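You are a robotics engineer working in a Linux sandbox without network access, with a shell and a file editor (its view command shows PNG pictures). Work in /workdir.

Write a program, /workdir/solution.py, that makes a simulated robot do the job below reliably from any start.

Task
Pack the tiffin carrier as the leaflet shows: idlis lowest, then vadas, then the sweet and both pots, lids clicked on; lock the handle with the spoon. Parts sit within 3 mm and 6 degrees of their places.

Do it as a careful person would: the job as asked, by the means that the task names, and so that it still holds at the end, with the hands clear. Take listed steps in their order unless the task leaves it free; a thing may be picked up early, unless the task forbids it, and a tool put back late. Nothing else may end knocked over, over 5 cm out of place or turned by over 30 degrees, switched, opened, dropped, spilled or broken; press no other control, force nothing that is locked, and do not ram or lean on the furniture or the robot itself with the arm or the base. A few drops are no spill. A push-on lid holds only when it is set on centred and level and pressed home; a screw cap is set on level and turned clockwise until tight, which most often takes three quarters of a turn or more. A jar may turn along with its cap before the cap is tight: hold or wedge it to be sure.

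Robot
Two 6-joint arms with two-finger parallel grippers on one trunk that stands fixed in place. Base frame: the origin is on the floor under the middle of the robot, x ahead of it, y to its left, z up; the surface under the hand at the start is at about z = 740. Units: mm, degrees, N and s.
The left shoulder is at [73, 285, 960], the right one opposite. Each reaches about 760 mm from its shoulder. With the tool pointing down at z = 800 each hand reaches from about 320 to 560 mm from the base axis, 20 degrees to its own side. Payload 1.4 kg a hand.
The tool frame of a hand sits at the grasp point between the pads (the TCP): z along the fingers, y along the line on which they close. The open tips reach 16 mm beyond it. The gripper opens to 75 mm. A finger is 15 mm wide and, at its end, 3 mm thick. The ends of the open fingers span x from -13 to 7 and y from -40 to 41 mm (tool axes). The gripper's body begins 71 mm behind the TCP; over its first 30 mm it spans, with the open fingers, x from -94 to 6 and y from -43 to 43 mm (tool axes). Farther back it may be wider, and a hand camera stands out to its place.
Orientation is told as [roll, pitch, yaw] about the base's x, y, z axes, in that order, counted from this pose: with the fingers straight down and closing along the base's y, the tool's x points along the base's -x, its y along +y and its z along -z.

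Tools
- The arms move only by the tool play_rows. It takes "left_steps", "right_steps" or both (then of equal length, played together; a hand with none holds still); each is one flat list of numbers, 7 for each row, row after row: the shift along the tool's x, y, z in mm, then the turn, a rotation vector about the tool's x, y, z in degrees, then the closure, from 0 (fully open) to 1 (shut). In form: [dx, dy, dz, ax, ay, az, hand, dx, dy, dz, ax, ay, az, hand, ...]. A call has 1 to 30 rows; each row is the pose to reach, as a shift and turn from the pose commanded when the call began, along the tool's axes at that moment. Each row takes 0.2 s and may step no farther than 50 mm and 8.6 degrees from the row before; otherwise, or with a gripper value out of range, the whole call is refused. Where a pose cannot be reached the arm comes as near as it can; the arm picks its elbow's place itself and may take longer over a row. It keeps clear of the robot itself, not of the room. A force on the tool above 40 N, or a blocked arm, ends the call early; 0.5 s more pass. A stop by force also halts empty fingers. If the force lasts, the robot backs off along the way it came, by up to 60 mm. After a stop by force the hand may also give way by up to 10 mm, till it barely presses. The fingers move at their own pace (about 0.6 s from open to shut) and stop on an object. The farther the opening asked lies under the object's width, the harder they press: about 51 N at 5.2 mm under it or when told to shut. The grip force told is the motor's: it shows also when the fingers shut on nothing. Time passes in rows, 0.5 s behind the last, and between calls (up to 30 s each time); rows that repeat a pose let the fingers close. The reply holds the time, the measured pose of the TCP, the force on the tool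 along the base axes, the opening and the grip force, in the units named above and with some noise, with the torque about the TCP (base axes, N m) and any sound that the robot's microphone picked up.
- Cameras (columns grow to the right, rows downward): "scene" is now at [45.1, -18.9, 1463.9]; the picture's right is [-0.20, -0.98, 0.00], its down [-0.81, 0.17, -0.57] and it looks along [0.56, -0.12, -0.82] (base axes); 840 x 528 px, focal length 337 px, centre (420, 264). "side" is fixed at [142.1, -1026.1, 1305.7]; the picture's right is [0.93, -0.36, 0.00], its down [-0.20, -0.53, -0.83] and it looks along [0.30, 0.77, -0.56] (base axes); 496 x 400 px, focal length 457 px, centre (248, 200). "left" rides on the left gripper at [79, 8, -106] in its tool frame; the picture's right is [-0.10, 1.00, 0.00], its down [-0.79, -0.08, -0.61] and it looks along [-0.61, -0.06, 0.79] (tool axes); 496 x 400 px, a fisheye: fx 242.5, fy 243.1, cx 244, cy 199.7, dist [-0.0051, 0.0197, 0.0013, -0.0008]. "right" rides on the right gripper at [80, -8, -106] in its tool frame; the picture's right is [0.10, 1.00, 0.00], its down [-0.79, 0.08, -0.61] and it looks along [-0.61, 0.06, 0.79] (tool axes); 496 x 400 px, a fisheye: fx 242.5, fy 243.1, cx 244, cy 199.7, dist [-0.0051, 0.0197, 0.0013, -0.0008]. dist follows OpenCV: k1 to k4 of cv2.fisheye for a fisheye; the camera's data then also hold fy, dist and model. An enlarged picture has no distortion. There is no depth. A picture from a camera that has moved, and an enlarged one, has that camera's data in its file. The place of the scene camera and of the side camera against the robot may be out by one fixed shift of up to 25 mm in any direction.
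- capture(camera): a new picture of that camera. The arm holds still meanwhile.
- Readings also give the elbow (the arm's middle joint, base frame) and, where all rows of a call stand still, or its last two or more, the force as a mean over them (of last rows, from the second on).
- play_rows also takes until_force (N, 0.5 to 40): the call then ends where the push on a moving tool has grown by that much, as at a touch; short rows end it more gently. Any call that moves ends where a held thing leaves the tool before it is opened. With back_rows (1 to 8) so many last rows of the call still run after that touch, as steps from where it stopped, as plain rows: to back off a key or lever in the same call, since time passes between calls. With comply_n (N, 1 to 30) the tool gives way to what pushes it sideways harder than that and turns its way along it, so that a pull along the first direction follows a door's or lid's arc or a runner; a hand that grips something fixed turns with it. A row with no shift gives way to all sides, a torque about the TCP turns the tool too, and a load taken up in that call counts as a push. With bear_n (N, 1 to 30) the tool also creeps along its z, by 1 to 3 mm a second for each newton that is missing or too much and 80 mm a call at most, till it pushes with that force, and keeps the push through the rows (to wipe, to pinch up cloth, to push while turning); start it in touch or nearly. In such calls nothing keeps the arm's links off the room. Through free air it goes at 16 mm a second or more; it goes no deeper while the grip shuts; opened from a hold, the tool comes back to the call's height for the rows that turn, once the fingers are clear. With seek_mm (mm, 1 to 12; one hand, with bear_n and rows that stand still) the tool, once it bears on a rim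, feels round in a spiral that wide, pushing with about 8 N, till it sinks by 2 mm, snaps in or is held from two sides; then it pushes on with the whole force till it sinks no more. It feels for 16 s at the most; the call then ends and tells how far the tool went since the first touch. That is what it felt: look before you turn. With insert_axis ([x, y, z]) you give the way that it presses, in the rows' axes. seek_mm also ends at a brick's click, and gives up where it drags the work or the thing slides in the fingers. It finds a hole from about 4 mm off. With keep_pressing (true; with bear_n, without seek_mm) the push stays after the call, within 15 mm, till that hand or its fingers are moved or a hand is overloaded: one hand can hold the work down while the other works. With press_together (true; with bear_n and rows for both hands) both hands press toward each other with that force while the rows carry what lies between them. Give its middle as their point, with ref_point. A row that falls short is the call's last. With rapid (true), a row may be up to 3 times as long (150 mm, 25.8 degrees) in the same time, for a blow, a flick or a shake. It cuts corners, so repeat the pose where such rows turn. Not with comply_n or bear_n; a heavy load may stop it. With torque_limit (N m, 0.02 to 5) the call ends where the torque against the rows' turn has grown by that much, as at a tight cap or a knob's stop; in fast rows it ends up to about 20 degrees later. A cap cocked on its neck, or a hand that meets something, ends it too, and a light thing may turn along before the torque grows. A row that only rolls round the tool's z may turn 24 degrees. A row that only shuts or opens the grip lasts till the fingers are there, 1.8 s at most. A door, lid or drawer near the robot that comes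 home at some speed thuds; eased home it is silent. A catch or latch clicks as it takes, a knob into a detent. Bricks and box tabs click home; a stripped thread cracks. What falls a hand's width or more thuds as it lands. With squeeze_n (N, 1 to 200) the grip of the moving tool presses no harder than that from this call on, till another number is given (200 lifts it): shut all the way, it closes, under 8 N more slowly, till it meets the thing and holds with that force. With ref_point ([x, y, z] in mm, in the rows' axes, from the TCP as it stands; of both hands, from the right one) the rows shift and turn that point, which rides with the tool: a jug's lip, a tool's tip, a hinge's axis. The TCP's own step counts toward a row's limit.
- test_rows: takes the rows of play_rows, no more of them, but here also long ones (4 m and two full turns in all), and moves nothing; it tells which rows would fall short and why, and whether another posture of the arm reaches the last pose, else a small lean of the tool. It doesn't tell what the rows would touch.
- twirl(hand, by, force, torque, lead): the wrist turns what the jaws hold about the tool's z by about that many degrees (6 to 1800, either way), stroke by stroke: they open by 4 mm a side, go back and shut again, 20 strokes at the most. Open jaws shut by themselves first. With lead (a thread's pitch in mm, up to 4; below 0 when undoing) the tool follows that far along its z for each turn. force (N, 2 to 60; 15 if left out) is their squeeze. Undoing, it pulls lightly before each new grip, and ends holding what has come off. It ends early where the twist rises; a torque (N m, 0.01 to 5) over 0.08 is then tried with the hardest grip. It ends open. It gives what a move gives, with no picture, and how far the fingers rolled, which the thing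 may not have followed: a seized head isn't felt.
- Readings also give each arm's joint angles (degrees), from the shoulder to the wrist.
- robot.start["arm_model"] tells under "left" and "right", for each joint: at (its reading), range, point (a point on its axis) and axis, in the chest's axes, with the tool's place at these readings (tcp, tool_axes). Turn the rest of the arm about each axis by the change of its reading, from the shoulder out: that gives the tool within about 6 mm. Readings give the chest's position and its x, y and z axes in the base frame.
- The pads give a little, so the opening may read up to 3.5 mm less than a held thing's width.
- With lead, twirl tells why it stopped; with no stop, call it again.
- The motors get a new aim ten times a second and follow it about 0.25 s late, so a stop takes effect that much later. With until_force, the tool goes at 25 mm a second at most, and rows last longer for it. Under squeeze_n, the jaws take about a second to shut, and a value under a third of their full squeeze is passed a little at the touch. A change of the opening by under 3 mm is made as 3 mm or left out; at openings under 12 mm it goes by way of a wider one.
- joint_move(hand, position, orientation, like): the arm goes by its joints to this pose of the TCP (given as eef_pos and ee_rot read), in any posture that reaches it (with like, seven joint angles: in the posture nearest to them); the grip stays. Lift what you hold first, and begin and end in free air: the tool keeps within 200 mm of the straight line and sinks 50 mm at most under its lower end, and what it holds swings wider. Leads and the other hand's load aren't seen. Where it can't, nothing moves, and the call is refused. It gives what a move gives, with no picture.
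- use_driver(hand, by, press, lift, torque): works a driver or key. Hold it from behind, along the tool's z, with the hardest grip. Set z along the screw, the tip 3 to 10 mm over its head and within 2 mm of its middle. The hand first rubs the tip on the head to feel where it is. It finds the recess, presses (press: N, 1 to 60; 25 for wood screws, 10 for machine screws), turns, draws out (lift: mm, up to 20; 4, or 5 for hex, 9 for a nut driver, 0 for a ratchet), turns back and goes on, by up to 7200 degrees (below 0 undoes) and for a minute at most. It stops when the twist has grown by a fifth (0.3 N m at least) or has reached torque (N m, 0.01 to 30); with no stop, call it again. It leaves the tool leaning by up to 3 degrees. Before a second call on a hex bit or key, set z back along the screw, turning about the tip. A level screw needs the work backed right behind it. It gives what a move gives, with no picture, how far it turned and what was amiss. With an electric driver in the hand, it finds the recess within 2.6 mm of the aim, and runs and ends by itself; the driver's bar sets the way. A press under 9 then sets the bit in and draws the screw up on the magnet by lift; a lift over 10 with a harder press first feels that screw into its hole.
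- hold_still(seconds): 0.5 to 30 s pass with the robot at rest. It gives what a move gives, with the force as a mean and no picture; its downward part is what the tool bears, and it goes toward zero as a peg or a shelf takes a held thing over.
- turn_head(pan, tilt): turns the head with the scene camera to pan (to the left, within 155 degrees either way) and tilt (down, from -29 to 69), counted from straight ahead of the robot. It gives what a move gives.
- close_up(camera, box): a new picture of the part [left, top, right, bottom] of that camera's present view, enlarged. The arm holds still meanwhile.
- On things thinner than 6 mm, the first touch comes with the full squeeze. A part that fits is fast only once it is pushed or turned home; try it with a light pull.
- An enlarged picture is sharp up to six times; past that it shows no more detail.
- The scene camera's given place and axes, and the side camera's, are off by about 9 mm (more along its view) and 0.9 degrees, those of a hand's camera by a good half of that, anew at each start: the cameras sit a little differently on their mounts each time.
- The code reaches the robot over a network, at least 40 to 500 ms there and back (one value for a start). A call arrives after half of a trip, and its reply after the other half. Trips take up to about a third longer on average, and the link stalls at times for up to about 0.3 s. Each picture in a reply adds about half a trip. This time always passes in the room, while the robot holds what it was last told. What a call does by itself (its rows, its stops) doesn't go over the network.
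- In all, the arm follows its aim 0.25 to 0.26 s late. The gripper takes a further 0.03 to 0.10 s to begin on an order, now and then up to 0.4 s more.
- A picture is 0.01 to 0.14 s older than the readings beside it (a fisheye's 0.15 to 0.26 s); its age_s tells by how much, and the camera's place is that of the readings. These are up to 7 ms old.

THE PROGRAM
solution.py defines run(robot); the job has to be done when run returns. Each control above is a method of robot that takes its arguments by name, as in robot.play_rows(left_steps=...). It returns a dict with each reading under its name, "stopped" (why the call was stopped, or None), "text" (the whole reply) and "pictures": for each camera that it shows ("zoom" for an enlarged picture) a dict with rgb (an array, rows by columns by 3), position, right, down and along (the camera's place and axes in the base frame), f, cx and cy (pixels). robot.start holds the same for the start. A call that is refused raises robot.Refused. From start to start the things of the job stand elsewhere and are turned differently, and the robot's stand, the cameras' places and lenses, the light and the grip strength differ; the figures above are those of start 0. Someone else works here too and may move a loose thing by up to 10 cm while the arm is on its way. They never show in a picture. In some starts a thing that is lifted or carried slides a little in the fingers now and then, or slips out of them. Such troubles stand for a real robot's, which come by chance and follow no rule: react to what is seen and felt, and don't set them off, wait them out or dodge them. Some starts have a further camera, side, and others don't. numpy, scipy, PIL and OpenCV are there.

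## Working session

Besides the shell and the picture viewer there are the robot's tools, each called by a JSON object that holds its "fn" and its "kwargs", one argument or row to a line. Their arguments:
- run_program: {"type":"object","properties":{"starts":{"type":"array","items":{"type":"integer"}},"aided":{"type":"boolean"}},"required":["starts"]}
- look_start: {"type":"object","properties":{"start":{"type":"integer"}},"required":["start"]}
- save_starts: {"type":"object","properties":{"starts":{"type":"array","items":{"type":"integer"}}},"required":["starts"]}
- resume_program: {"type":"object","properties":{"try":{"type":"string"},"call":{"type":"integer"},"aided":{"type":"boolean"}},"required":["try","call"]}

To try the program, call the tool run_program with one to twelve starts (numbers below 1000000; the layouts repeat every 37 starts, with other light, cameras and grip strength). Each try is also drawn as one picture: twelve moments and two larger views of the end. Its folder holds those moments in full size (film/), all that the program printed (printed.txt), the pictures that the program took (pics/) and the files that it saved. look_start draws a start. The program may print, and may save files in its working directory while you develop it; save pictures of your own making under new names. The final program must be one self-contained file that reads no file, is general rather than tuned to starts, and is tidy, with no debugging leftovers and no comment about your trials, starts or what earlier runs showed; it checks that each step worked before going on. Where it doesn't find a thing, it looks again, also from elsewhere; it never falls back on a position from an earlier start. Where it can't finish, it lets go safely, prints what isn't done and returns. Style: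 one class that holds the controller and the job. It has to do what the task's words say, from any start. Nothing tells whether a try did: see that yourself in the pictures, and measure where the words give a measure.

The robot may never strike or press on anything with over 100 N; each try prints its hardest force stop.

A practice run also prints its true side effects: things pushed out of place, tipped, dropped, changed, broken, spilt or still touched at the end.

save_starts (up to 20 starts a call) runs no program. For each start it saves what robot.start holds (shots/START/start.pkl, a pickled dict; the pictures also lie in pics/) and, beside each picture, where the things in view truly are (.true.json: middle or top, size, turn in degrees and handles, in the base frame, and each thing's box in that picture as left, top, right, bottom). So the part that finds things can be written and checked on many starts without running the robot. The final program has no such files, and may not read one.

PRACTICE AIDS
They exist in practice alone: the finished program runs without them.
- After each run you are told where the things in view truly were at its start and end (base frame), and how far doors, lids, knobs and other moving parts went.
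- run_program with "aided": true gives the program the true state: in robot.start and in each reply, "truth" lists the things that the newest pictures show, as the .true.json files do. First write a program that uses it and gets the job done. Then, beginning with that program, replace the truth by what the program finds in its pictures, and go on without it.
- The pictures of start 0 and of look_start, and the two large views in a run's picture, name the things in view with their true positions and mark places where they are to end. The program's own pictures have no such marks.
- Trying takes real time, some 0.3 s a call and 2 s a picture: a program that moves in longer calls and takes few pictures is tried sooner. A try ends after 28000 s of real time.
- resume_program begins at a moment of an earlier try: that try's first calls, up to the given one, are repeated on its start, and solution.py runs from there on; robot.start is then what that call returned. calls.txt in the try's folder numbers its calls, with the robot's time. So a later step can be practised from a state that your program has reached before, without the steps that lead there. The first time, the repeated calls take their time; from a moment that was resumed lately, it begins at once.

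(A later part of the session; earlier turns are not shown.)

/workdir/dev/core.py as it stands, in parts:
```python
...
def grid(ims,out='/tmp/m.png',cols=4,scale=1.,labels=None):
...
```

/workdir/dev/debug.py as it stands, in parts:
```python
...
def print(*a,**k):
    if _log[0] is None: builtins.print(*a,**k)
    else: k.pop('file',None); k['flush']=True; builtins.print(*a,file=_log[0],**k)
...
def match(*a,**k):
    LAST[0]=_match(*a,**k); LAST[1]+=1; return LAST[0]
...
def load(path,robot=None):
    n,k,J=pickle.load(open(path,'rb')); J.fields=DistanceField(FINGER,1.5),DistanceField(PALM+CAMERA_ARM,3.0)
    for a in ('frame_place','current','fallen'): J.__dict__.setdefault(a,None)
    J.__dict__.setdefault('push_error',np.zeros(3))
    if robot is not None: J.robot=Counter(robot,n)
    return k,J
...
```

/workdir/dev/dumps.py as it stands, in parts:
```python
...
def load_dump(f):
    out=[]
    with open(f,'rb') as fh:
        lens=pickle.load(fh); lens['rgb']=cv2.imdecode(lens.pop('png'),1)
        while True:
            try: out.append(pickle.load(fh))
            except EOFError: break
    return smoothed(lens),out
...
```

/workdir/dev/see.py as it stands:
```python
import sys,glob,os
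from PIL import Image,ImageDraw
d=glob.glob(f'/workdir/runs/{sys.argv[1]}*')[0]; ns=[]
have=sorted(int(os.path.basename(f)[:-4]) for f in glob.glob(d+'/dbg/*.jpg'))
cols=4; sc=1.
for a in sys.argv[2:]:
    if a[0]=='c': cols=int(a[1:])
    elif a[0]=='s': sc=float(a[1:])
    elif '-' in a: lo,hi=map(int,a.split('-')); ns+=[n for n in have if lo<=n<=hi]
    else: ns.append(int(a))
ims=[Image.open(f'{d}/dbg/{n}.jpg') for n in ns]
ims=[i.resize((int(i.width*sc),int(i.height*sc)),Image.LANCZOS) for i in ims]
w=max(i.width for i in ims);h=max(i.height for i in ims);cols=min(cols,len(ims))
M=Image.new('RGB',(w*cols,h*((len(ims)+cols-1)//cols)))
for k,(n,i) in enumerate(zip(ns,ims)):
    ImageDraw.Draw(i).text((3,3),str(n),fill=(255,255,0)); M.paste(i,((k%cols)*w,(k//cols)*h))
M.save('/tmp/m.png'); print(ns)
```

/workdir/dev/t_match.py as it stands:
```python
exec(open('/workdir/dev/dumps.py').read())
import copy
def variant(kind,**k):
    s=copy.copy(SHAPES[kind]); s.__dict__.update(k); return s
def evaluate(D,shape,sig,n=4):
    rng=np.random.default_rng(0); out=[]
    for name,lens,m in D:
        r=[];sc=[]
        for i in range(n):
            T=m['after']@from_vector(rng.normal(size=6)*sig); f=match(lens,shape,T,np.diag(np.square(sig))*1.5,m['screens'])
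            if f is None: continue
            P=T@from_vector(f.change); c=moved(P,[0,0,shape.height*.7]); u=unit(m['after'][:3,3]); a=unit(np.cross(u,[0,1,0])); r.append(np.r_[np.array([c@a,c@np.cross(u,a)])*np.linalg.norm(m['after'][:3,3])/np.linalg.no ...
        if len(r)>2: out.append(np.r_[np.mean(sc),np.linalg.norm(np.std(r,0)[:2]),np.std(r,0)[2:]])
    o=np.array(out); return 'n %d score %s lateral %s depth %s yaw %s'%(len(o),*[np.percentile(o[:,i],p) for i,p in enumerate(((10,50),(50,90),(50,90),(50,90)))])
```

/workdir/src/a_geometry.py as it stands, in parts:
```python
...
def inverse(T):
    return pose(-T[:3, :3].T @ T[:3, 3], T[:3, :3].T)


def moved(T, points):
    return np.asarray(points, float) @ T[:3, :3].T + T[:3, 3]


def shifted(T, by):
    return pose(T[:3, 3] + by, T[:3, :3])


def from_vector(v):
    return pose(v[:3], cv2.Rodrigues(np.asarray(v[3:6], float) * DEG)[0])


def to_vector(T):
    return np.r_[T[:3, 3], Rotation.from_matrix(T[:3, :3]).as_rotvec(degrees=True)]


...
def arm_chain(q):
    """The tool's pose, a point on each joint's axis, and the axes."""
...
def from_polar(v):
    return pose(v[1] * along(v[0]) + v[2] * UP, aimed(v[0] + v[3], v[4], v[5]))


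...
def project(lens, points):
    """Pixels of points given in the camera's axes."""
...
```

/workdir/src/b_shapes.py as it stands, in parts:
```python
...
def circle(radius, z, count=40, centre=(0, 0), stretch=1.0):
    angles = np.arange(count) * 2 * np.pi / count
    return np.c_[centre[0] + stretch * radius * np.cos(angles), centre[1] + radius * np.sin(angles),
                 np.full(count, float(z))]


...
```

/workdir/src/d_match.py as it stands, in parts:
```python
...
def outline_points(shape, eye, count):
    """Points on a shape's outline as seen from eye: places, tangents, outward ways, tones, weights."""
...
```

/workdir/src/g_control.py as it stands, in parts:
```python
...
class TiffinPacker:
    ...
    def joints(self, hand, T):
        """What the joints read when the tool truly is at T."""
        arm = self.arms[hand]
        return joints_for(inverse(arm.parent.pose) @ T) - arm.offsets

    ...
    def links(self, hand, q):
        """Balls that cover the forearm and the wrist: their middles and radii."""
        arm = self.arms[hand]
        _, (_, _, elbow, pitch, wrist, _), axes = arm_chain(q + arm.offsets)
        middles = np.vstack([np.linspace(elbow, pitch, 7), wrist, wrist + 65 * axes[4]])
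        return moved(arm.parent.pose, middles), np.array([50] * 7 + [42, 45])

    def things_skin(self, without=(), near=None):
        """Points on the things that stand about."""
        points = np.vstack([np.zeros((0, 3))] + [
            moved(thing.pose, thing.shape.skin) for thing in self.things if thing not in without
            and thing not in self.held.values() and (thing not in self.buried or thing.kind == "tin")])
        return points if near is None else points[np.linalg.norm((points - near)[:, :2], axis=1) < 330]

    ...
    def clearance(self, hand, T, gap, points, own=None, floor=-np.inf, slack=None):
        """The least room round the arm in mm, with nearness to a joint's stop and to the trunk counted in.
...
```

{"fn": "run_program", "kwargs": {
  "starts": [0,7,10,11],
  "aided": true
}}

```text
start 0: the program ran to its end; ended at 309 s after 163 calls; force stops 0; side effects: none; picture: runs/025_start0/film.png
truly, at the start (base frame, mm): tiffin frame middle [496.0, -198.0, 833.0], turned 89.0 degrees; tiffin tin middle [595.0, -13.0, 766.0], turned -27.0 degrees; tiffin tin middle [592.0, -367.0, 766.0], turned 97.0 degrees; tiffin tin middle [566.0, 191.0, 766.0], turned -54.0 degrees; idli middle [366.0, 153.0, 755.0], turned -85.0 degrees; vada middle [288.0, 146.0, 754.0], turned -85.0 degrees; idli middle [372.0, 75.0, 755.0], turned -85.0 degrees; vada middle [294.0, 69.0, 754.0], turned -85.0 degrees; idli middle [378.0, -3.0, 755.0], turned -85.0 degrees; vada middle [301.0, -9.0, 754.0], turned -85.0 degrees; chutney pot middle [264.0, -421.0, 755.0], turned -159.0 degrees; chutney pot middle [476.0, -341.0, 755.0], turned 57.0 degrees; laddoo sweet middle [379.0, -215.0, 758.0], turned -168.0 degrees; tiffin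 lid middle [652.0, -545.0, 752.0], turned 178.0 degrees; carrying handle middle [407.0, -504.0, 765.0], turned 135.0 degrees; tiffin spoon middle [298.0, -566.0, 754.0], turned -90.0 degrees
truly, at the end (base frame, mm): tiffin frame middle [496.0, -198.0, 833.0], turned 89.0 degrees; tiffin tin middle [595.0, -13.0, 766.0], turned -27.0 degrees; tiffin tin middle [592.0, -367.0, 766.0], turned 97.0 degrees; tiffin tin middle [566.0, 191.0, 766.0], turned -54.0 degrees; idli middle [366.0, 153.0, 755.0], turned -85.0 degrees; vada middle [288.0, 146.0, 754.0], turned -85.0 degrees; idli middle [372.0, 75.0, 755.0], turned -85.0 degrees; vada middle [294.0, 69.0, 754.0], turned -85.0 degrees; idli middle [378.0, -3.0, 755.0], turned -85.0 degrees; vada middle [301.0, -9.0, 754.0], turned -85.0 degrees; chutney pot middle [264.0, -421.0, 755.0], turned -159.0 degrees; chutney pot middle [476.0, -341.0, 755.0], turned 57.0 degrees; laddoo sweet middle [379.0, -215.0, 758.0], turned -168.0 degrees; tiffin lid middle [652.0, -545.0, 752.0], turned 178.0 degrees; carrying handle middle [407.0, -504.0, 765.0], turned 135.0 degrees; tiffin spoon middle [298.0, -566.0, 754.0], turned -90.0 degrees

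start 7: the program ran to its end; ended at 299 s after 165 calls; force stops 0; side effects: none; picture: runs/025_start7/film.png
truly, at the start (base frame, mm): tiffin frame middle [452.0, -195.0, 833.0], turned 93.0 degrees; tiffin tin middle [577.0, -35.0, 766.0], turned 20.0 degrees; tiffin tin middle [584.0, -360.0, 766.0], turned -21.0 degrees; tiffin tin middle [576.0, 191.0, 766.0], turned 116.0 degrees; idli middle [376.0, 152.0, 755.0], turned -84.0 degrees; vada middle [299.0, 144.0, 754.0], turned -84.0 degrees; idli middle [385.0, 74.0, 755.0], turned -84.0 degrees; vada middle [307.0, 66.0, 754.0], turned -84.0 degrees; idli middle [393.0, -3.0, 755.0], turned -84.0 degrees; vada middle [315.0, -11.0, 754.0], turned -84.0 degrees; chutney pot middle [610.0, -175.0, 755.0], turned -145.0 degrees; chutney pot middle [308.0, -148.0, 755.0], turned 151.0 degrees; laddoo sweet middle [331.0, -258.0, 758.0], turned 154.0 degrees; tiffin lid middle [559.0, -575.0, 752.0], turned 70.0 degrees; carrying handle middle [375.0, -562.0, 765.0], turned -85.0 degrees; tiffin spoon middle [306.0, -549.0, 754.0], turned -89.0 degrees
truly, at the end (base frame, mm): tiffin frame middle [452.0, -195.0, 833.0], turned 93.0 degrees; tiffin tin middle [577.0, -35.0, 766.0], turned 20.0 degrees; tiffin tin middle [584.0, -360.0, 766.0], turned -21.0 degrees; tiffin tin middle [576.0, 191.0, 766.0], turned 116.0 degrees; idli middle [376.0, 152.0, 755.0], turned -84.0 degrees; vada middle [299.0, 144.0, 754.0], turned -84.0 degrees; idli middle [385.0, 74.0, 755.0], turned -84.0 degrees; vada middle [307.0, 66.0, 754.0], turned -84.0 degrees; idli middle [393.0, -3.0, 755.0], turned -84.0 degrees; vada middle [315.0, -11.0, 754.0], turned -84.0 degrees; chutney pot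 middle [610.0, -175.0, 755.0], turned -145.0 degrees; chutney pot middle [308.0, -148.0, 755.0], turned 151.0 degrees; laddoo sweet middle [331.0, -258.0, 758.0], turned 154.0 degrees; tiffin lid middle [559.0, -575.0, 752.0], turned 70.0 degrees; carrying handle middle [375.0, -562.0, 765.0], turned -85.0 degrees; tiffin spoon middle [306.0, -549.0, 754.0], turned -89.0 degrees

start 10: the program ran to its end; ended at 314 s after 167 calls; force stops 0; side effects: none; picture: runs/025_start10/film.png
truly, at the start (base frame, mm): tiffin frame middle [561.0, -170.0, 833.0], turned -11.0 degrees; tiffin tin middle [551.0, 3.0, 766.0], turned 71.0 degrees; tiffin tin middle [567.0, -343.0, 766.0], turned -5.0 degrees; tiffin tin middle [556.0, 195.0, 766.0], turned -24.0 degrees; idli middle [366.0, 185.0, 755.0], turned -89.0 degrees; vada middle [288.0, 184.0, 754.0], turned -89.0 degrees; idli middle [367.0, 107.0, 755.0], turned -89.0 degrees; vada middle [289.0, 106.0, 754.0], turned -89.0 degrees; idli middle [368.0, 29.0, 755.0], turned -89.0 degrees; vada middle [290.0, 28.0, 754.0], turned -89.0 degrees; chutney pot middle [461.0, -637.0, 755.0], turned 27.0 degrees; chutney pot middle [364.0, -290.0, 755.0], turned 121.0 degrees; laddoo sweet middle [321.0, -92.0, 758.0], turned -160.0 degrees; tiffin lid middle [589.0, -613.0, 752.0], turned -24.0 degrees; carrying handle middle [399.0, -439.0, 765.0], turned 138.0 degrees; tiffin spoon middle [334.0, -615.0, 754.0], turned -116.0 degrees
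truly, at the end (base frame, mm): tiffin frame middle [561.0, -170.0, 833.0], turned -11.0 degrees; tiffin tin middle [551.0, 3.0, 766.0], turned 71.0 degrees; tiffin tin middle [567.0, -343.0, 766.0], turned -5.0 degrees; tiffin tin middle [556.0, 195.0, 766.0], turned -24.0 degrees; idli middle [366.0, 185.0, 755.0], turned -89.0 degrees; vada middle [288.0, 184.0, 754.0], turned -89.0 degrees; idli middle [367.0, 107.0, 755.0], turned -89.0 degrees; vada middle [289.0, 106.0, 754.0], turned -89.0 degrees; idli middle [368.0, 29.0, 755.0], turned -89.0 degrees; vada middle [290.0, 28.0, 754.0], turned -89.0 degrees; chutney pot middle [461.0, -637.0, 755.0], turned 27.0 degrees; chutney pot middle [364.0, -290.0, 755.0], turned 121.0 degrees; laddoo sweet middle [321.0, -92.0, 758.0], turned -160.0 degrees; tiffin lid middle [589.0, -613.0, 752.0], turned -24.0 degrees; carrying handle middle [399.0, -439.0, 765.0], turned 138.0 degrees; tiffin spoon middle [334.0, -615.0, 754.0], turned -116.0 degrees

start 11: the program ran to its end; ended at 279 s after 161 calls; force stops 0; side effects: none; picture: runs/025_start11/film.png
truly, at the start (base frame, mm): tiffin frame middle [449.0, -114.0, 833.0], turned -177.0 degrees; tiffin tin middle [623.0, 70.0, 766.0], turned -18.0 degrees; tiffin tin middle [546.0, -282.0, 766.0], turned 19.0 degrees; tiffin tin middle [572.0, 252.0, 766.0], turned 176.0 degrees; idli middle [407.0, 204.0, 755.0], turned -90.0 degrees; vada middle [329.0, 204.0, 754.0], turned -90.0 degrees; idli middle [407.0, 126.0, 755.0], turned -90.0 degrees; vada middle [329.0, 126.0, 754.0], turned -90.0 degrees; idli middle [406.0, 48.0, 755.0], turned -90.0 degrees; vada middle [328.0, 48.0, 754.0], turned -90.0 degrees; chutney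 pot middle [597.0, -85.0, 755.0], turned -150.0 degrees; chutney pot middle [378.0, -249.0, 755.0], turned -103.0 degrees; laddoo sweet middle [291.0, -247.0, 758.0], turned -158.0 degrees; tiffin lid middle [578.0, -473.0, 752.0], turned 9.0 degrees; carrying handle middle [426.0, -499.0, 765.0], turned 108.0 degrees; tiffin spoon middle [312.0, -524.0, 754.0], turned -61.0 degrees
truly, at the end (base frame, mm): tiffin frame middle [449.0, -114.0, 833.0], turned -177.0 degrees; tiffin tin middle [623.0, 70.0, 766.0], turned -18.0 degrees; tiffin tin middle [546.0, -282.0, 766.0], turned 19.0 degrees; tiffin tin middle [572.0, 252.0, 766.0], turned 176.0 degrees; idli middle [407.0, 204.0, 755.0], turned -90.0 degrees; vada middle [329.0, 204.0, 754.0], turned -90.0 degrees; idli middle [407.0, 126.0, 755.0], turned -90.0 degrees; vada middle [329.0, 126.0, 754.0], turned -90.0 degrees; idli middle [406.0, 48.0, 755.0], turned -90.0 degrees; vada middle [328.0, 48.0, 754.0], turned -90.0 degrees; chutney pot middle [597.0, -85.0, 755.0], turned -150.0 degrees; chutney pot middle [378.0, -249.0, 755.0], turned -103.0 degrees; laddoo sweet middle [291.0, -247.0, 758.0], turned -158.0 degrees; tiffin lid middle [578.0, -473.0, 752.0], turned 9.0 degrees; carrying handle middle [426.0, -499.0, 765.0], turned 108.0 degrees; tiffin spoon middle [312.0, -524.0, 754.0], turned -61.0 degrees
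```

```bash
cd /workdir; cat > dev/t_fric.py <<'EOF'
exec(open('/workdir/dev/core.py').read())
def moves(d):
    out=[]
    with open(d+'/moves.pkl','rb') as f:
        while True:
            try: out.append(pickle.load(f))
            except EOFError: return out
if __name__=='__main__':
  for d in sys.argv[1:]:
    M=moves(glob.glob('/workdir/runs/'+d+'*')[0]); last={}
    for m in M[4:34]:
        h=m['hand']; p=last.get(h); last[h]=m
        if p is None: continue
        e=arm_chain(m['read'])[0][:3,3]-arm_chain(m['cmd'])[0][:3,3]
        print(m['n'],h[0],len(m['aims']),'U' if m['options'] else ' ','dcmd',np.round(m['cmd']-p['cmd'],1),'err',np.round(m['read']-m['cmd'],2),e.round(1))
EOF
python dev/t_fric.py 025_start0 025_start7 | cut -c1-150
```

```text
9 l 8   dcmd [ 0.  -0.   0.2 -0.2  0.   0. ] err [ 0.01  0.1  -0.05  0.18  0.1   0.  ] [-0.1  0.6 -0.7]
10 l 1   dcmd [ 0.  -0.1  0.8 -0.8 -0.1  0. ] err [-0.19  0.24 -0.55  0.52  0.24 -0.16] [-0.6 -0.6  0.6]
11 l 1   dcmd [ 0.  -0.   0.7 -0.7  0.   0. ] err [-0.04  0.16 -0.27  0.4   0.14 -0.09] [-0.3  0.4 -0.2]
12 l 2   dcmd [ 0.  -0.1  1.5 -1.4 -0.   0. ] err [-0.08  0.24 -0.56  0.53  0.24 -0.15] [ 0.1 -0.1  0.6]
13 l 3   dcmd [-0. -0.  3. -3.  0.  0.] err [-0.02  0.28 -0.64  0.66  0.13 -0.07] [0.2 0.1 0.7]
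14 l 5   dcmd [ 0.   0.2 -6.   5.8  0.  -0. ] err [-0.03  0.12 -0.35  0.25  0.13 -0.1 ] [ 0.3 -0.2  0.7]
15 l 8   dcmd [-0. -0.  0. -0.  0.  0.] err [ 0.04 -0.08  0.23  0.05  0.09 -0.14] [-0.4  1.1 -0.8]
16 l 5 U dcmd [-0.  -0.1  5.8 -5.7 -0.   0.1] err [-0.03 -0.07 -0.08  0.19  0.12 -0.27] [-0.4  0.4  0.6]
17 l 4   dcmd [-0.4 -0.4 -2.3  2.6  0.2 -0.4] err [ 0.19  0.31  0.3  -0.16 -0.06 -0.03] [ 0.7  1.1 -3.7]
18 l 2   dcmd [ 0.6  0.8 -1.4  0.8 -0.3  0.6] err [-0.15 -0.3   0.32 -0.31  0.21 -0.49] [-0.8 -0.3  0.7]
19 l 2   dcmd [-0.7 -0.8  0.8 -0.2  0.3 -0.7] err [ 0.26  0.36 -0.33 -0.05 -0.13 -0.05] [ 2.4 -0.1 -0.6]
20 l 3   dcmd [ 0.8 -0.6 -0.4  1.2 -0.4  0.8] err [-0.21  0.55 -0.02 -0.06  0.25 -0.52] [-0.6 -1.  -4. ]
21 l 5   dcmd [-2.3  0.3  1.1 -2.1  1.  -2.2] err [ 0.15  0.1  -0.04  0.14 -0.27 -0.06] [-0.   0.5 -0.6]
22 l 12   dcmd [ -2.6   4.5 -13.9  22.5  22.8 -37.6] err [-0.   -0.34  0.22 -0.08 -0.15  0.07] [-0.8  0.2  1.2]
23 l 8   dcmd [-0.  0. -0. -0.  0. -0.] err [ 0.03 -0.06  0.07 -0.02 -0.07  0.11] [-0.1  0.2  0. ]
24 l 8   dcmd [ 0.   0.   0.1  0.1  0.1 -0.1] err [ 0.06 -0.14 -0.28  0.29 -0.09  0.06] [-0.1  0.4  2.1]
25 l 8   dcmd [-0.   0.1  0.2 -0.2  0.  -0. ] err [ 0.06 -0.12  0.11 -0.06  0.08 -0.03] [0.3 0.6 0.3]
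26 l 1   dcmd [-0.  -0.1  0.8 -0.6 -0.1  0. ] err [ 0.03 -0.01 -0.18  0.22  0.18 -0.11] [0.3 0.7 0.8]
27 l 1   dcmd [ 0.  -0.1  0.9 -0.8  0.   0. ] err [-0.01  0.05 -0.18  0.26  0.18 -0.15] [-0.   0.6  0.4]
28 l 2   dcmd [-0.  -0.2  1.7 -1.5  0.  -0. ] err [ 0.14  0.3  -0.43  0.36  0.17 -0.1 ] [ 1.2  0.8 -0.1]
29 l 3   dcmd [ 0.  -0.4  3.5 -3.1  0.   0. ] err [ 0.01  0.47 -0.26  0.23  0.16 -0.13] [ 0.5  0.2 -1.9]
30 l 6   dcmd [-0.   0.9 -7.   6.1 -0.   0. ] err [ 0.13  0.08  0.04 -0.09 -0.02 -0.11] [ 0.8  0.3 -0.7]
31 l 8   dcmd [ 0.  0. -0.  0. -0.  0.] err [ 0.09 -0.17  0.4  -0.11  0.04  0.04] [-0.1  1.3 -0.7]
32 l 5 U dcmd [-0.  -0.9  6.9 -6.1 -0.  -0. ] err [ 0.18  0.51 -0.56  0.58  0.04  0.03] [ 0.9  1.  -0.9]
33 l 7   dcmd [ 0.6 -1.2 -2.4  3.6 -0.1  0.6] err [-0.08  0.66  0.04  0.15  0.1  -0.23] [-0.6 -0.1 -4.4]
34 l 5   dcmd [-0.5  2.3 -0.6 -1.6  0.1 -0.5] err [ 0.15 -0.35  0.03  0.45 -0.06  0.1 ] [-0.7  2.3  2.1]
35 l 1   dcmd [ 0.  -0.7  0.6  0.2 -0.   0. ] err [ 0.16  0.5  -0.63  0.36 -0.07  0.11] [ 1.4 -0.1 -0.4]
36 l 2   dcmd [-0.4 -0.4  0.2  0.2  0.1 -0.4] err [ 0.32  0.43 -0.22  0.09 -0.13  0.36] [ 1.9  0.9 -1.8]
37 l 3   dcmd [ 0.3  0.4 -1.7  1.3 -0.1  0.3] err [ 0.08  0.09 -0.16  0.19 -0.04  0.03] [0.2 0.4 0.1]
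9 l 8   dcmd [-0.  -0.2  0.4 -0.2  0.1  0. ] err [-0.06  0.07  0.17 -0.13  0.33 -0.18] [ 0.2  0.3 -1.5]
10 l 1   dcmd [ 0.1 -0.   0.6 -0.6 -0.2  0.1] err [-0.1   0.08 -0.03  0.1   0.14 -0.07] [-0.5 -0.1 -0.6]
11 l 1   dcmd [ 0.  -0.   0.7 -0.7 -0.   0. ] err [-0.05  0.1   0.16 -0.08  0.12 -0.02] [-0.2  0.1 -1.5]
12 l 2   dcmd [ 0.  -0.1  1.5 -1.4  0.  -0. ] err [-0.17  0.16 -0.02  0.2   0.07 -0.07] [-1.4 -0.3 -1.3]
13 l 3   dcmd [-0. -0.  3. -3.  0. -0.] err [-0.02  0.2  -0.18  0.19  0.07 -0.07] [ 0.   0.  -0.7]
14 l 5   dcmd [ 0.   0.2 -6.   5.8 -0.   0. ] err [-0.07  0.07  0.02 -0.2   0.12 -0.06] [ 0.3 -0.7 -0.4]
15 l 8   dcmd [-0. -0.  0.  0.  0.  0.] err [-0.03  0.07 -0.11  0.03  0.17  0.01] [ 0.4 -0.1 -0. ]
16 l 6 U dcmd [ 0.  -0.2  6.  -5.8  0.  -0.1] err [-0.1   0.09  0.04 -0.02  0.26  0.01] [-0.1  0.  -1. ]
17 l 5   dcmd [-0.4 -0.4 -2.3  2.6  0.2 -0.4] err [ 0.02  0.12  0.71 -0.52  0.01  0.1 ] [-0.2  0.6 -4.3]
18 l 3   dcmd [ 0.6  0.8 -1.4  0.8 -0.3  0.6] err [-0.26 -0.31  0.15 -0.17  0.3  -0.28] [-1.1 -0.7  1.5]
19 l 2   dcmd [-0.7 -0.8  0.8 -0.2  0.3 -0.7] err [ 0.09  0.13  0.08 -0.18  0.02  0.06] [ 0.9  0.1 -1.2]
20 l 3   dcmd [ 0.8 -0.6 -0.4  1.3 -0.4  0.8] err [-0.29  0.49  0.18 -0.4   0.39 -0.25] [-0.2 -1.6 -4.3]
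21 l 5   dcmd [-2.3  0.3  1.1 -2.1  1.  -2.2] err [ 0.12  0.07  0.03  0.02 -0.09  0.29] [ 0.7  0.6 -0.6]
22 l 13   dcmd [ -2.6   4.5 -13.9  22.5  22.8 -37.6] err [ 0.08 -0.16 -0.07  0.04 -0.27  0.23] [-0.1 -0.   1.3]
23 l 8   dcmd [ 0.  0.  0. -0. -0. -0.] err [ 0.05 -0.15  0.15 -0.08 -0.17  0.2 ] [-0.2  0.2  0.3]
24 l 8   dcmd [-0.   0.1 -0.1  0.1  0.2 -0.2] err [ 0.04 -0.04  0.06 -0.07  0.09  0.11] [0.5 0.4 0. ]
25 l 8   dcmd [-0.  -0.   0.   0.  -0.1 -0. ] err [-0.03  0.11  0.14 -0.09  0.12 -0.14] [ 0.   0.  -1.3]
26 l 1   dcmd [ 0.  -0.2  0.9 -0.7 -0.   0.1] err [-0.04  0.41 -0.62  0.47  0.16 -0.27] [ 0.3 -0.3  0. ]
27 l 1   dcmd [ 0.  -0.1  0.9 -0.8  0.   0. ] err [-0.05  0.48 -0.58  0.47  0.16 -0.28] [ 0.2 -0.3 -0.6]
28 l 2   dcmd [-0.  -0.2  1.7 -1.5 -0.  -0. ] err [ 0.11  0.58 -0.5   0.38  0.14 -0.22] [ 1.1  0.3 -1.6]
29 l 3   dcmd [-0.  -0.4  3.5 -3.1  0.  -0. ] err [-0.01  0.6  -0.71  0.58  0.17 -0.33] [ 0.5 -0.2 -0.8]
30 l 6   dcmd [ 0.   0.9 -7.1  6.2 -0.   0. ] err [-0.05 -0.13  0.37 -0.17  0.17 -0.27] [-0.4  0.5 -0.8]
31 l 8   dcmd [ 0.  0. -0.  0.  0. -0.] err [-0.15  0.06  0.4  -0.2   0.14 -0.17] [-0.8 -0.1 -2.2]
32 l 5 U dcmd [ 0.1 -1.   6.9 -6.1 -0.   0.1] err [-0.12  0.31 -0.08  0.24  0.19 -0.34] [-0.8  0.1 -1.7]
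33 l 7   dcmd [ 0.6 -1.2 -2.4  3.6 -0.1  0.6] err [-0.21  0.45  0.2  -0.07  0.31 -0.43] [-0.7 -0.5 -3.7]
34 l 5   dcmd [-0.5  2.2 -0.6 -1.6  0.1 -0.5] err [-0.05 -0.18  0.1   0.45  0.26 -0.18] [-1.4  2.   0.6]
35 l 1   dcmd [ 0.  -0.7  0.6  0.2 -0.   0. ] err [-0.04  0.52 -0.27  0.22  0.25 -0.17] [ 0.4 -0.  -2.2]
36 l 2   dcmd [-0.4 -0.4  0.2  0.2  0.1 -0.4] err [ 0.02  0.51 -0.23  0.08  0.14 -0.11] [ 0.8 -0.3 -2.3]
37 l 2   dcmd [ 0.3  0.4 -1.7  1.3 -0.1  0.3] err [-0.13  0.09  0.05 -0.06  0.21 -0.35] [-0.3 -0.5 -0.8]
```

```bash
cd /workdir; cat > dev/t_fric2.py <<'EOF'
__name__='x'
exec(open('/workdir/dev/t_fric.py').read())
from scipy.optimize import least_squares
def jac(q):
    T,p,a=arm_chain(q); return np.cross(a,T[:3,3]-p).T*DEG
for d in sorted(glob.glob('/workdir/runs/025*')):
  M=moves(d)
  for h in HANDS:
    H=[m for m in M if m['hand']==h]
    E=np.array([arm_chain(m['read'])[0][:3,3]-arm_chain(m['cmd'])[0][:3,3] for m in H])
    shake=np.array([len(m['aims'])>=8 and np.abs(m['aims'][-7]-m['aims'][-1]-SHAKE[0]).max()<.05 for m in H])
    dz=np.array([0]+[(arm_chain(b['cmd'])[0]-arm_chain(a['cmd'])[0])[:3,3]@[0,0,1]*(np.linalg.norm((arm_chain(b['cmd'])[0]-arm_chain(a['cmd'])[0])[:2,3])<1) for a,b in zip(H,H[1:])])
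    # deviation from last shake
    ref=np.zeros(3); dev=[]; rep=[]
    for i in range(len(H)):
        if shake[i]:
            if shake[i-1]: rep.append(np.linalg.norm((E[i]-ref)[:2]))
            ref=E[i]
        elif dz[i]<-2: dev.append(np.linalg.norm((E[i]-ref)[:2]))
    def sim(p):
        y=H[0]['read'].copy(); out=[]
        for m in H:
            sag=p[6:12]
            for a in m['aims']: y=np.clip(y,a+sag-p[:6],a+sag+p[:6])
            out.append(y-m['read']); y=m['read'].copy()
        return np.array(out)
    keep=~shake
    r=least_squares(lambda p:sim(p)[keep].ravel(),np.r_[[.2]*6,[0]*6],diff_step=None,x_scale=.1)
    R=sim(r.x); C=np.array([jac(m['read'])@e for m,e in zip(H,R)])
    print(d[-7:],h[0],'down dev',np.percentile(dev,(50,90)).round(1),'shake rep',np.percentile(rep,(50,90)).round(1),'f',r.x[:6],'sag',r.x[6:],'res',R[keep].std(0),'cart',C[keep].std(0),'raw',E[keep].std(0))
EOF
python dev/t_fric2.py
```

```text
_start0 l down dev [0.7 1.1] shake rep [0.5 0.9] f [0.16 0.37 0.22 0.2  0.25 0.23] sag [ 0.03  0.   -0.01  0.08 -0.05 -0.05] res [0.1  0.13 0.28 0.23 0.09 0.11] cart [0.61 0.51 1.14] raw [0.85 0.7  1.85]
_start0 r down dev [0.5 1. ] shake rep [0.9 1.3] f [0.18 0.39 0.22 0.2  0.24 0.25] sag [ 0.03  0.15 -0.11  0.13 -0.06 -0.04] res [0.09 0.19 0.33 0.25 0.08 0.1 ] cart [0.5  0.68 1.08] raw [0.61 1.02 2.3 ]
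start10 l down dev [0.7 1.4] shake rep [1.1 1.8] f [0.11 0.38 0.27 0.32 0.18 0.22] sag [ 0.05  0.1  -0.25  0.18 -0.01 -0.01] res [0.1  0.16 0.36 0.25 0.08 0.09] cart [0.79 0.74 1.31] raw [0.9  0.84 1.81]
start10 r down dev [0.9 1.5] shake rep [0.7 1.3] f [0.14 0.4  0.27 0.23 0.29 0.22] sag [-0.02  0.12 -0.05  0.02  0.12 -0.04] res [0.11 0.2  0.37 0.24 0.09 0.08] cart [0.66 0.84 1.18] raw [0.85 0.91 2.32]
start11 l down dev [0.8 1.2] shake rep [0.5 1.5] f [0.14 0.4  0.3  0.33 0.23 0.2 ] sag [ 0.01 -0.03  0.07  0.05  0.03  0.04] res [0.11 0.16 0.25 0.2  0.08 0.09] cart [0.68 0.61 1.03] raw [0.94 0.8  1.95]
start11 r down dev [0.7 1.2] shake rep [0.6 1.4] f [0.15 0.46 0.4  0.31 0.26 0.26] sag [-0.02 -0.11  0.26 -0.13  0.04 -0.03] res [0.09 0.18 0.42 0.3  0.08 0.08] cart [0.59 0.7  1.14] raw [0.8  0.96 1.98]
_start7 l down dev [0.6 1.6] shake rep [0.6 1. ] f [0.14 0.33 0.18 0.2  0.25 0.2 ] sag [-0.05  0.03  0.03 -0.01  0.04 -0.03] res [0.1  0.16 0.32 0.23 0.08 0.12] cart [0.6  0.61 1.  ] raw [0.83 0.84 1.82]
_start7 r down dev [0.7 1.3] shake rep [1.1 1.3] f [0.13 0.42 0.27 0.21 0.2  0.22] sag [ 0.05  0.05  0.19 -0.15 -0.07 -0.02] res [0.09 0.16 0.27 0.18 0.08 0.08] cart [0.47 0.68 0.87] raw [0.68 0.98 2.05]
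```

```bash
cd /workdir; grep -h "STOPPED" runs/023*/log.txt | sed -E 's/.*hand\): //' | sort | uniq -c; grep -n "reach right\|STOPPED" runs/023_start0/log.txt | sed -E 's/ F \[.*//; s/STOPPED play_rows: stopped in row//' | cut -c1-120 | head -24
```

```text
      5 the force on the tool changed by as much as was asked; the commanded pose now lies on the row's line, as far along as the tool got
      9 the held thing left the tool; the commanded pose is now the measured one
151:      #64 reach right 6.1>0.5 in 1 off [0.3 0.1 0.5] lead [0.2 0.1 0.3 0.1 -0.1 0.0]
152:      #65 reach right 10.9>0.7 in 1 off [0.6 -0.0 0.4] lead [0.6 0.0 0.5 0.1 -0.2 -0.0]
154:      #67 reach right 11.1>0.3 in 1 off [0.2 -0.1 0.2] lead [0.7 -0.0 0.7 0.1 -0.2 -0.1]
160:      #73 reach right 17.3>0.6 in 1 off [-0.5 0.3 0.1] lead [0.4 0.2 0.7 -0.0 -0.2 0.0]
167:      #81 reach right 23.4>0.8 in 1 off [-0.7 -0.4 -0.4] lead [0.0 -0.1 0.5 -0.0 -0.1 0.0]
169:      #83 reach right 11.9>0.4 in 1 off [-0.4 -0.1 -0.1] lead [-0.2 -0.2 0.5 0.0 -0.0 -0.0]
175:      #91 reach right 15.0>2.8 in 3 off [2.3 0.9 2.0] lead [3.0 3.0 5.2 1.1 -1.3 -0.3]
184:      #99 reach right 11.4>5.5 in 1 off [-3.7 -1.8 -5.4] lead [3.0 3.0 5.2 1.1 -1.3 -0.3]
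185:      #102 reach right 18.7>2.0 in 3 off [-1.8 -0.7 0.1] lead [-0.6 -0.6 1.7 0.0 0.0 -0.2]
187:      #106 reach right 11.8>7.2 in 3 off [-2.2 -0.3 -11.5] lead [-0.6 -0.6 1.7 0.0 0.0 -0.2]
203:      #119 reach right 17.2>1.4 in 3 off [1.0 0.1 1.6] lead [3.0 0.9 5.2 0.3 -0.9 -0.1]
229:      #153 reach right 27.1>1.8 in 3 off [-0.4 -0.1 -2.8] lead [0.1 0.2 0.4 -0.1 -0.0 0.0]
231:      #155 reach right 13.6>0.6 in 1 off [0.2 -0.1 0.9] lead [0.2 0.1 0.9 -0.0 0.0 -0.0]
237:      #163 reach right 16.0>3.2 in 3 off [2.8 0.6 2.1] lead [0.2 0.1 0.9 -0.0 0.0 -0.0]
244:      #171 reach right 10.1>2.0 in 1 off [-1.2 -0.5 -2.4] lead [-0.5 -0.2 -0.5 0.0 0.1 -0.0]
245:      #172 reach right 16.7>0.4 in 1 off [0.3 -0.0 0.5] lead [-0.4 -0.2 -0.2 0.0 0.0 0.0]
247:      #174 reach right 11.6>0.5 in 1 off [-0.2 0.3 0.6] lead [-0.5 -0.1 0.1 -0.0 0.1 -0.0]
256:      #183 reach right 3.4>0.9 in 3 off [0.0 -0.9 0.2] lead [2.2 -0.3 2.9 0.3 -0.8 -0.0]
261:      #188 reach right 1.1>0.6 in 3 off [-0.2 -0.5 -0.5] lead [2.1 0.8 4.0 0.3 -0.9 0.1]
266:      #193 reach right 1.0>0.4 in 2 off [-0.2 -0.3 -0.1] lead [2.4 0.6 3.9 0.4 -0.9 0.1]
267:      #195 reach right 1.7>0.5 in 1 off [0.2 0.2 -0.5] lead [2.5 0.8 3.6 0.4 -0.9 0.0]
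272:      #198 reach right 1.4>0.4 in 1 off [-0.0 0.4 0.2] lead [2.5 1.0 3.7 0.4 -0.9 0.0]
273:      #201 reach right 1.9>0.7 in 2 off [0.5 0.3 -0.7] lead [3.0 1.5 2.8 0.5 -0.9 -0.0]
294:   #218  2 (left hand): the held thing left the tool; the commanded pose is now the measured one
```

```bash
cd /workdir; sed -n '182,200p' runs/023_start0/log.txt | cut -c1-150; cat > dev/t_tin.py <<'EOF'
exec(open('/workdir/dev/t_match.py').read())
ims=[]
for n in sys.argv[2:]:
    lens,ms=load_dump(glob.glob(f'/workdir/runs/{sys.argv[1]}*/dbg/{n}.pkl')[0])
    tin=[m for m in ms if m['kind']=='tin'][0]; fr=[m for m in ms if m['kind']=='frame'][0]
    print(n,'ekf ',to_vector(inverse(fr['after'])@tin['after']), 'cam in frame',inverse(fr['after'])[:3,3])
    a=match(lens,SHAPES['tin'],tin['after'],np.diag([2,2,2,3,3,2.])**2,tin['screens']); b=match(lens,SHAPES['frame'],fr['after'],np.diag([3,3,3,1.5,1.5,2.])**2,fr['screens'])
    A,B=tin['after']@from_vector(a.change),fr['after']@from_vector(b.change)
    print(n,'free',to_vector(inverse(B)@A),'tin ch',a.change,'frame ch',b.change, 'scores',round(a.score,2),round(b.score,2))
    o=lens['rgb'].copy(); s=3; o=cv2.resize(o,None,fx=s,fy=s,interpolation=cv2.INTER_CUBIC)
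    pts=np.vstack([moved(tin['after'],circle(r,z,200)) for r,z in ((57,6),(57.75,51))]+[moved(fr['after'],outline_points(SHAPES['frame'],inverse(fr['after'])[:3,3],600)[:,:3])])
    for u in project(lens,pts)*s: cv2.circle(o,(int(u[0]*8),int(u[1]*8)),5,(0,255,0),-1,cv2.LINE_AA,3)
    c=(project(lens,moved(tin['after'],[[0,0,0]]))[0]*s).astype(int); c2=min((project(lens,moved(fr['after'],[[x,0,186]]))[0]*s for x in (61,-61)),key=lambda u:u[1]).astype(int)
    c=(c+2*c2)//3; ims.append(cv2.getRectSubPix(o,(600,600),(float(c[0]),float(c[1]))))
grid(ims,cols=3)
EOF
python dev/t_tin.py 023_start0 457 473 491
```

```text
      #97 travel right to [24 566 -133 -41 32 0] miss 9.2
      ~98 r tin1 ok1 sc 0.74 sh 0.94 su 8 ch [4.8 -3.2 1.7 -0.5 -0.1 -0.0] pr [2.5 2.1 2.6]
      #99 reach right 11.4>5.5 in 1 off [-3.7 -1.8 -5.4] lead [3.0 3.0 5.2 1.1 -1.3 -0.3] F [-0.2 -0.7 -0.7]
      #102 reach right 18.7>2.0 in 3 off [-1.8 -0.7 0.1] lead [-0.6 -0.6 1.7 0.0 0.0 -0.2] F [-0.4 0.5 0.9]
      ~103 r tin1 ok1 sc 0.70 sh 0.85 su 3 ch [-1.4 0.5 0.6 -0.1 0.1 -0.2] pr [1.0 1.0 1.2]
      #106 reach right 11.8>7.2 in 3 off [-2.2 -0.3 -11.5] lead [-0.6 -0.6 1.7 0.0 0.0 -0.2] F [-1.0 -0.3 0.4]
      #107 gap right 0 {'squeeze_n': 40.0} -> 2.8 F 50.7
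      ~109 r tin1 ok1 sc 0.70 sh 0.82 su 12 ch [-3.9 -1.4 0.8 -1.5 -0.5 -3.1] pr [1.5 1.2 1.2]
  #109 taken True in hand off [-1.3 0.1 -11.3 -0.4 -0.5 -3.2]
      #111 travel right to [20 412 40 44 32 -1] miss 1.9
      ~112 r tin1 ok1 sc 0.67 sh 0.82 su 2 ch [-0.0 0.0 -0.2 0.1 -0.0 -0.6] pr [0.6 0.8 0.4]
      ~112 r frame0 REJ2 sc 0.17 sh 0.34 su 5 ch [-5.6 -10.2 0.8 -0.2 0.3 -0.0] pr [2.3 2.8 1.2]
      ~113 r tin1 ok1 sc 0.70 sh 0.82 su 1 ch [-0.1 -0.1 0.0 0.0 0.0 -0.2] pr [0.5 0.6 0.3]
      ~113 r frame0 REJ2 sc 0.12 sh 0.64 su 3 ch [-9.8 5.5 0.7 0.2 0.3 -2.0] pr [2.3 2.8 1.2]
      ~114 s frame0 REJ2 sc 0.03 sh 0.79 su 2 ch [-8.7 1.5 0.0 -0.0 0.0 0.7] pr [1.2 1.7 0.7]
   TROUBLE the frame is not where it was @ run/debug_run/attempt/stack_tin/lower/watch
the tin for the idlis: the frame is not where it was
  #114 RECOVER 1
   TRUE in frame: frame[0.0 0.0 93.0]y0t0
457 ekf  [  0.47  -0.17 190.51  -0.68   0.01  -0.03] cam in frame [119.15  20.8  316.35]
457 free [ -0.2    0.02 189.53  -0.82   0.22  -0.26] tin ch [-0.39 -0.07  0.02 -0.05  0.26 -0.12] frame ch [0.12 0.02 1.   0.09 0.05 0.11] scores 0.82 0.76
473 ekf  [  0.29   0.01 191.74  -0.11  -0.29  -0.09] cam in frame [125.49  16.78 307.63]
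473 free [ -0.03  -0.19 190.7    0.5   -0.61  -0.7 ] tin ch [ 0.35  0.46  0.2   0.41 -0.16 -0.2 ] frame ch [ 0.13 -0.03  1.24 -0.2   0.16  0.42] scores 0.73 0.74
491 ekf  [  0.48   1.25 191.01   0.03  -0.14   0.08] cam in frame [129.55  17.6  298.03]
491 free [  0.42   0.89 190.49   0.    -0.3    0.42] tin ch [ 0.22 -0.21  0.12 -0.08 -0.11  0.15] frame ch [ 0.12 -0.01  0.64 -0.05  0.05 -0.19] scores 0.69 0.8
```

View /tmp/m.png

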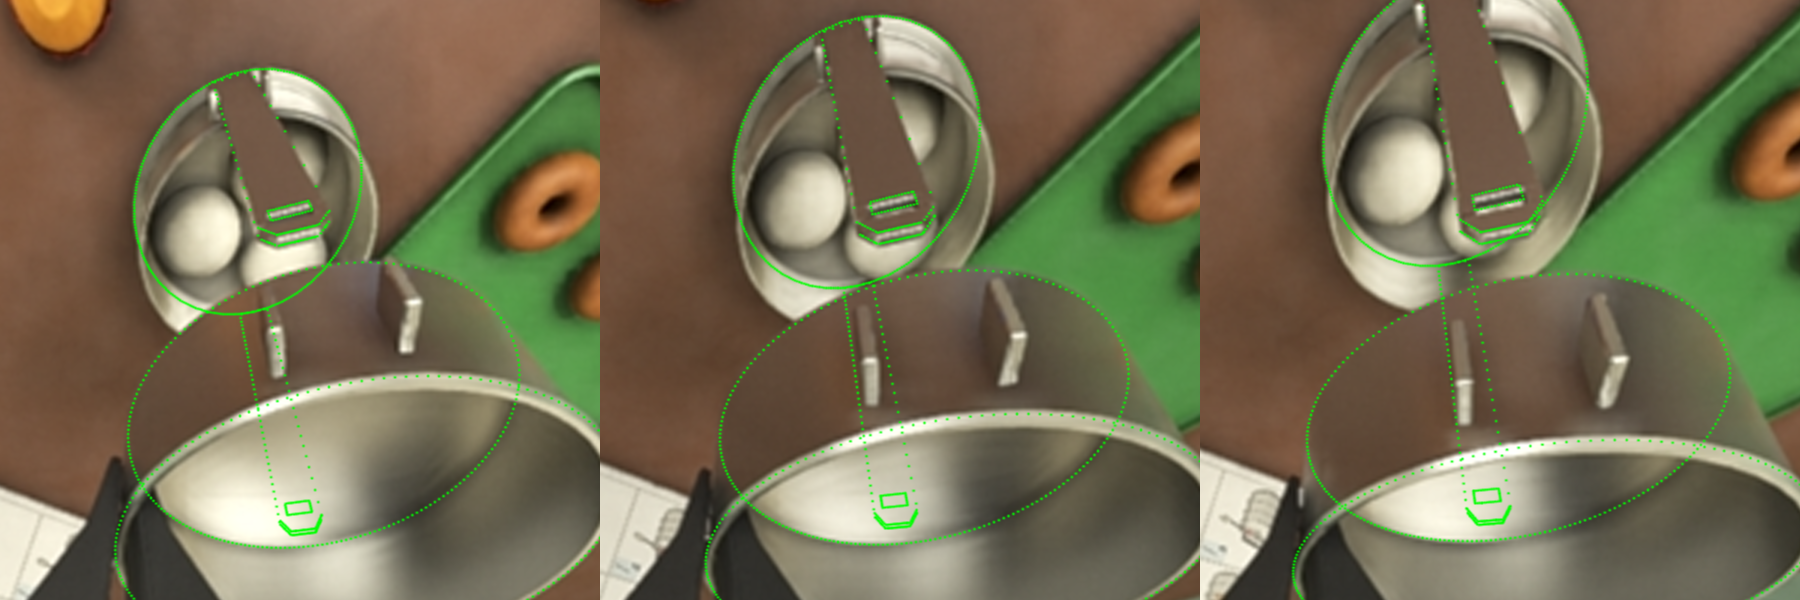

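```bash
cd /workdir; sed -n '178,182p' runs/023_start0/log.txt | cut -c1-150; cat > /tmp/a.py <<'EOF'
exec(open('/workdir/dev/debug.py').read())
k,J=load('/workdir/runs/023_start0/ck3.pkl')
for dz in (0,-20,-32,-43):
    T=shifted(from_polar([24,566,-133+dz,-41,32,0]),SHOULDER['right']); print(dz,J.joints('right',T),J.clearance('right',T,26,J.things_skin([t for t in J.things if t.kind=='tin'])), J.links('right',J.joints('right',T))[0][-3:])
print(J.frame.position,J.robot.start['arm_model']['right'] if hasattr(J,'robot') else '')
print(J.arms['right'].errors)
EOF
python /tmp/a.py; python dev/see.py 023_start0 98 103 109 c3
```

```text
   TRUE in frame: frame[0.0 -0.0 93.0]y0t0
STEP 3 the tin for the idlis call 95 t 179 real 258 cpu 35
  #95 TAKE tin1 right tilt 32 side 0 room 29/13 at [595 -12 740]
      #96 gap right 26 {} -> 25.6 F 0.1
      #97 travel right to [24 566 -133 -41 32 0] miss 9.2
0 [ 28.21  57.21  55.16  40.34 -22.48  39.6 ] 25.848488977090792 [[ 502.09  -68.67 1059.11]
 [ 528.48  -54.93  991.35]
 [ 580.84  -26.64 1017.47]]
-20 [ 28.22  58.42  57.48  36.81 -22.48  39.61] 25.847713904615475 [[ 502.1   -68.67 1039.11]
 [ 528.48  -54.93  971.35]
 [ 580.84  -26.63  997.47]]
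-32 [ 28.23  59.3   58.59  34.83 -22.48  39.62] 25.847713904615475 [[ 502.1   -68.67 1027.11]
 [ 528.48  -54.93  959.35]
 [ 580.84  -26.63  985.46]]
-43 [ 28.23  60.2   59.44  33.08 -22.49  39.63] 25.845647044681346 [[ 502.11  -68.67 1016.11]
 [ 528.48  -54.93  948.35]
 [ 580.83  -26.62  974.46]]
[ 398.68 -130.02  740.04] 
[ 0.04  0.71  0.12  2.99  0.66  1.08 -0.01  0.11  0.07  0.08  0.01 -0.01]
[98, 103, 109]
```

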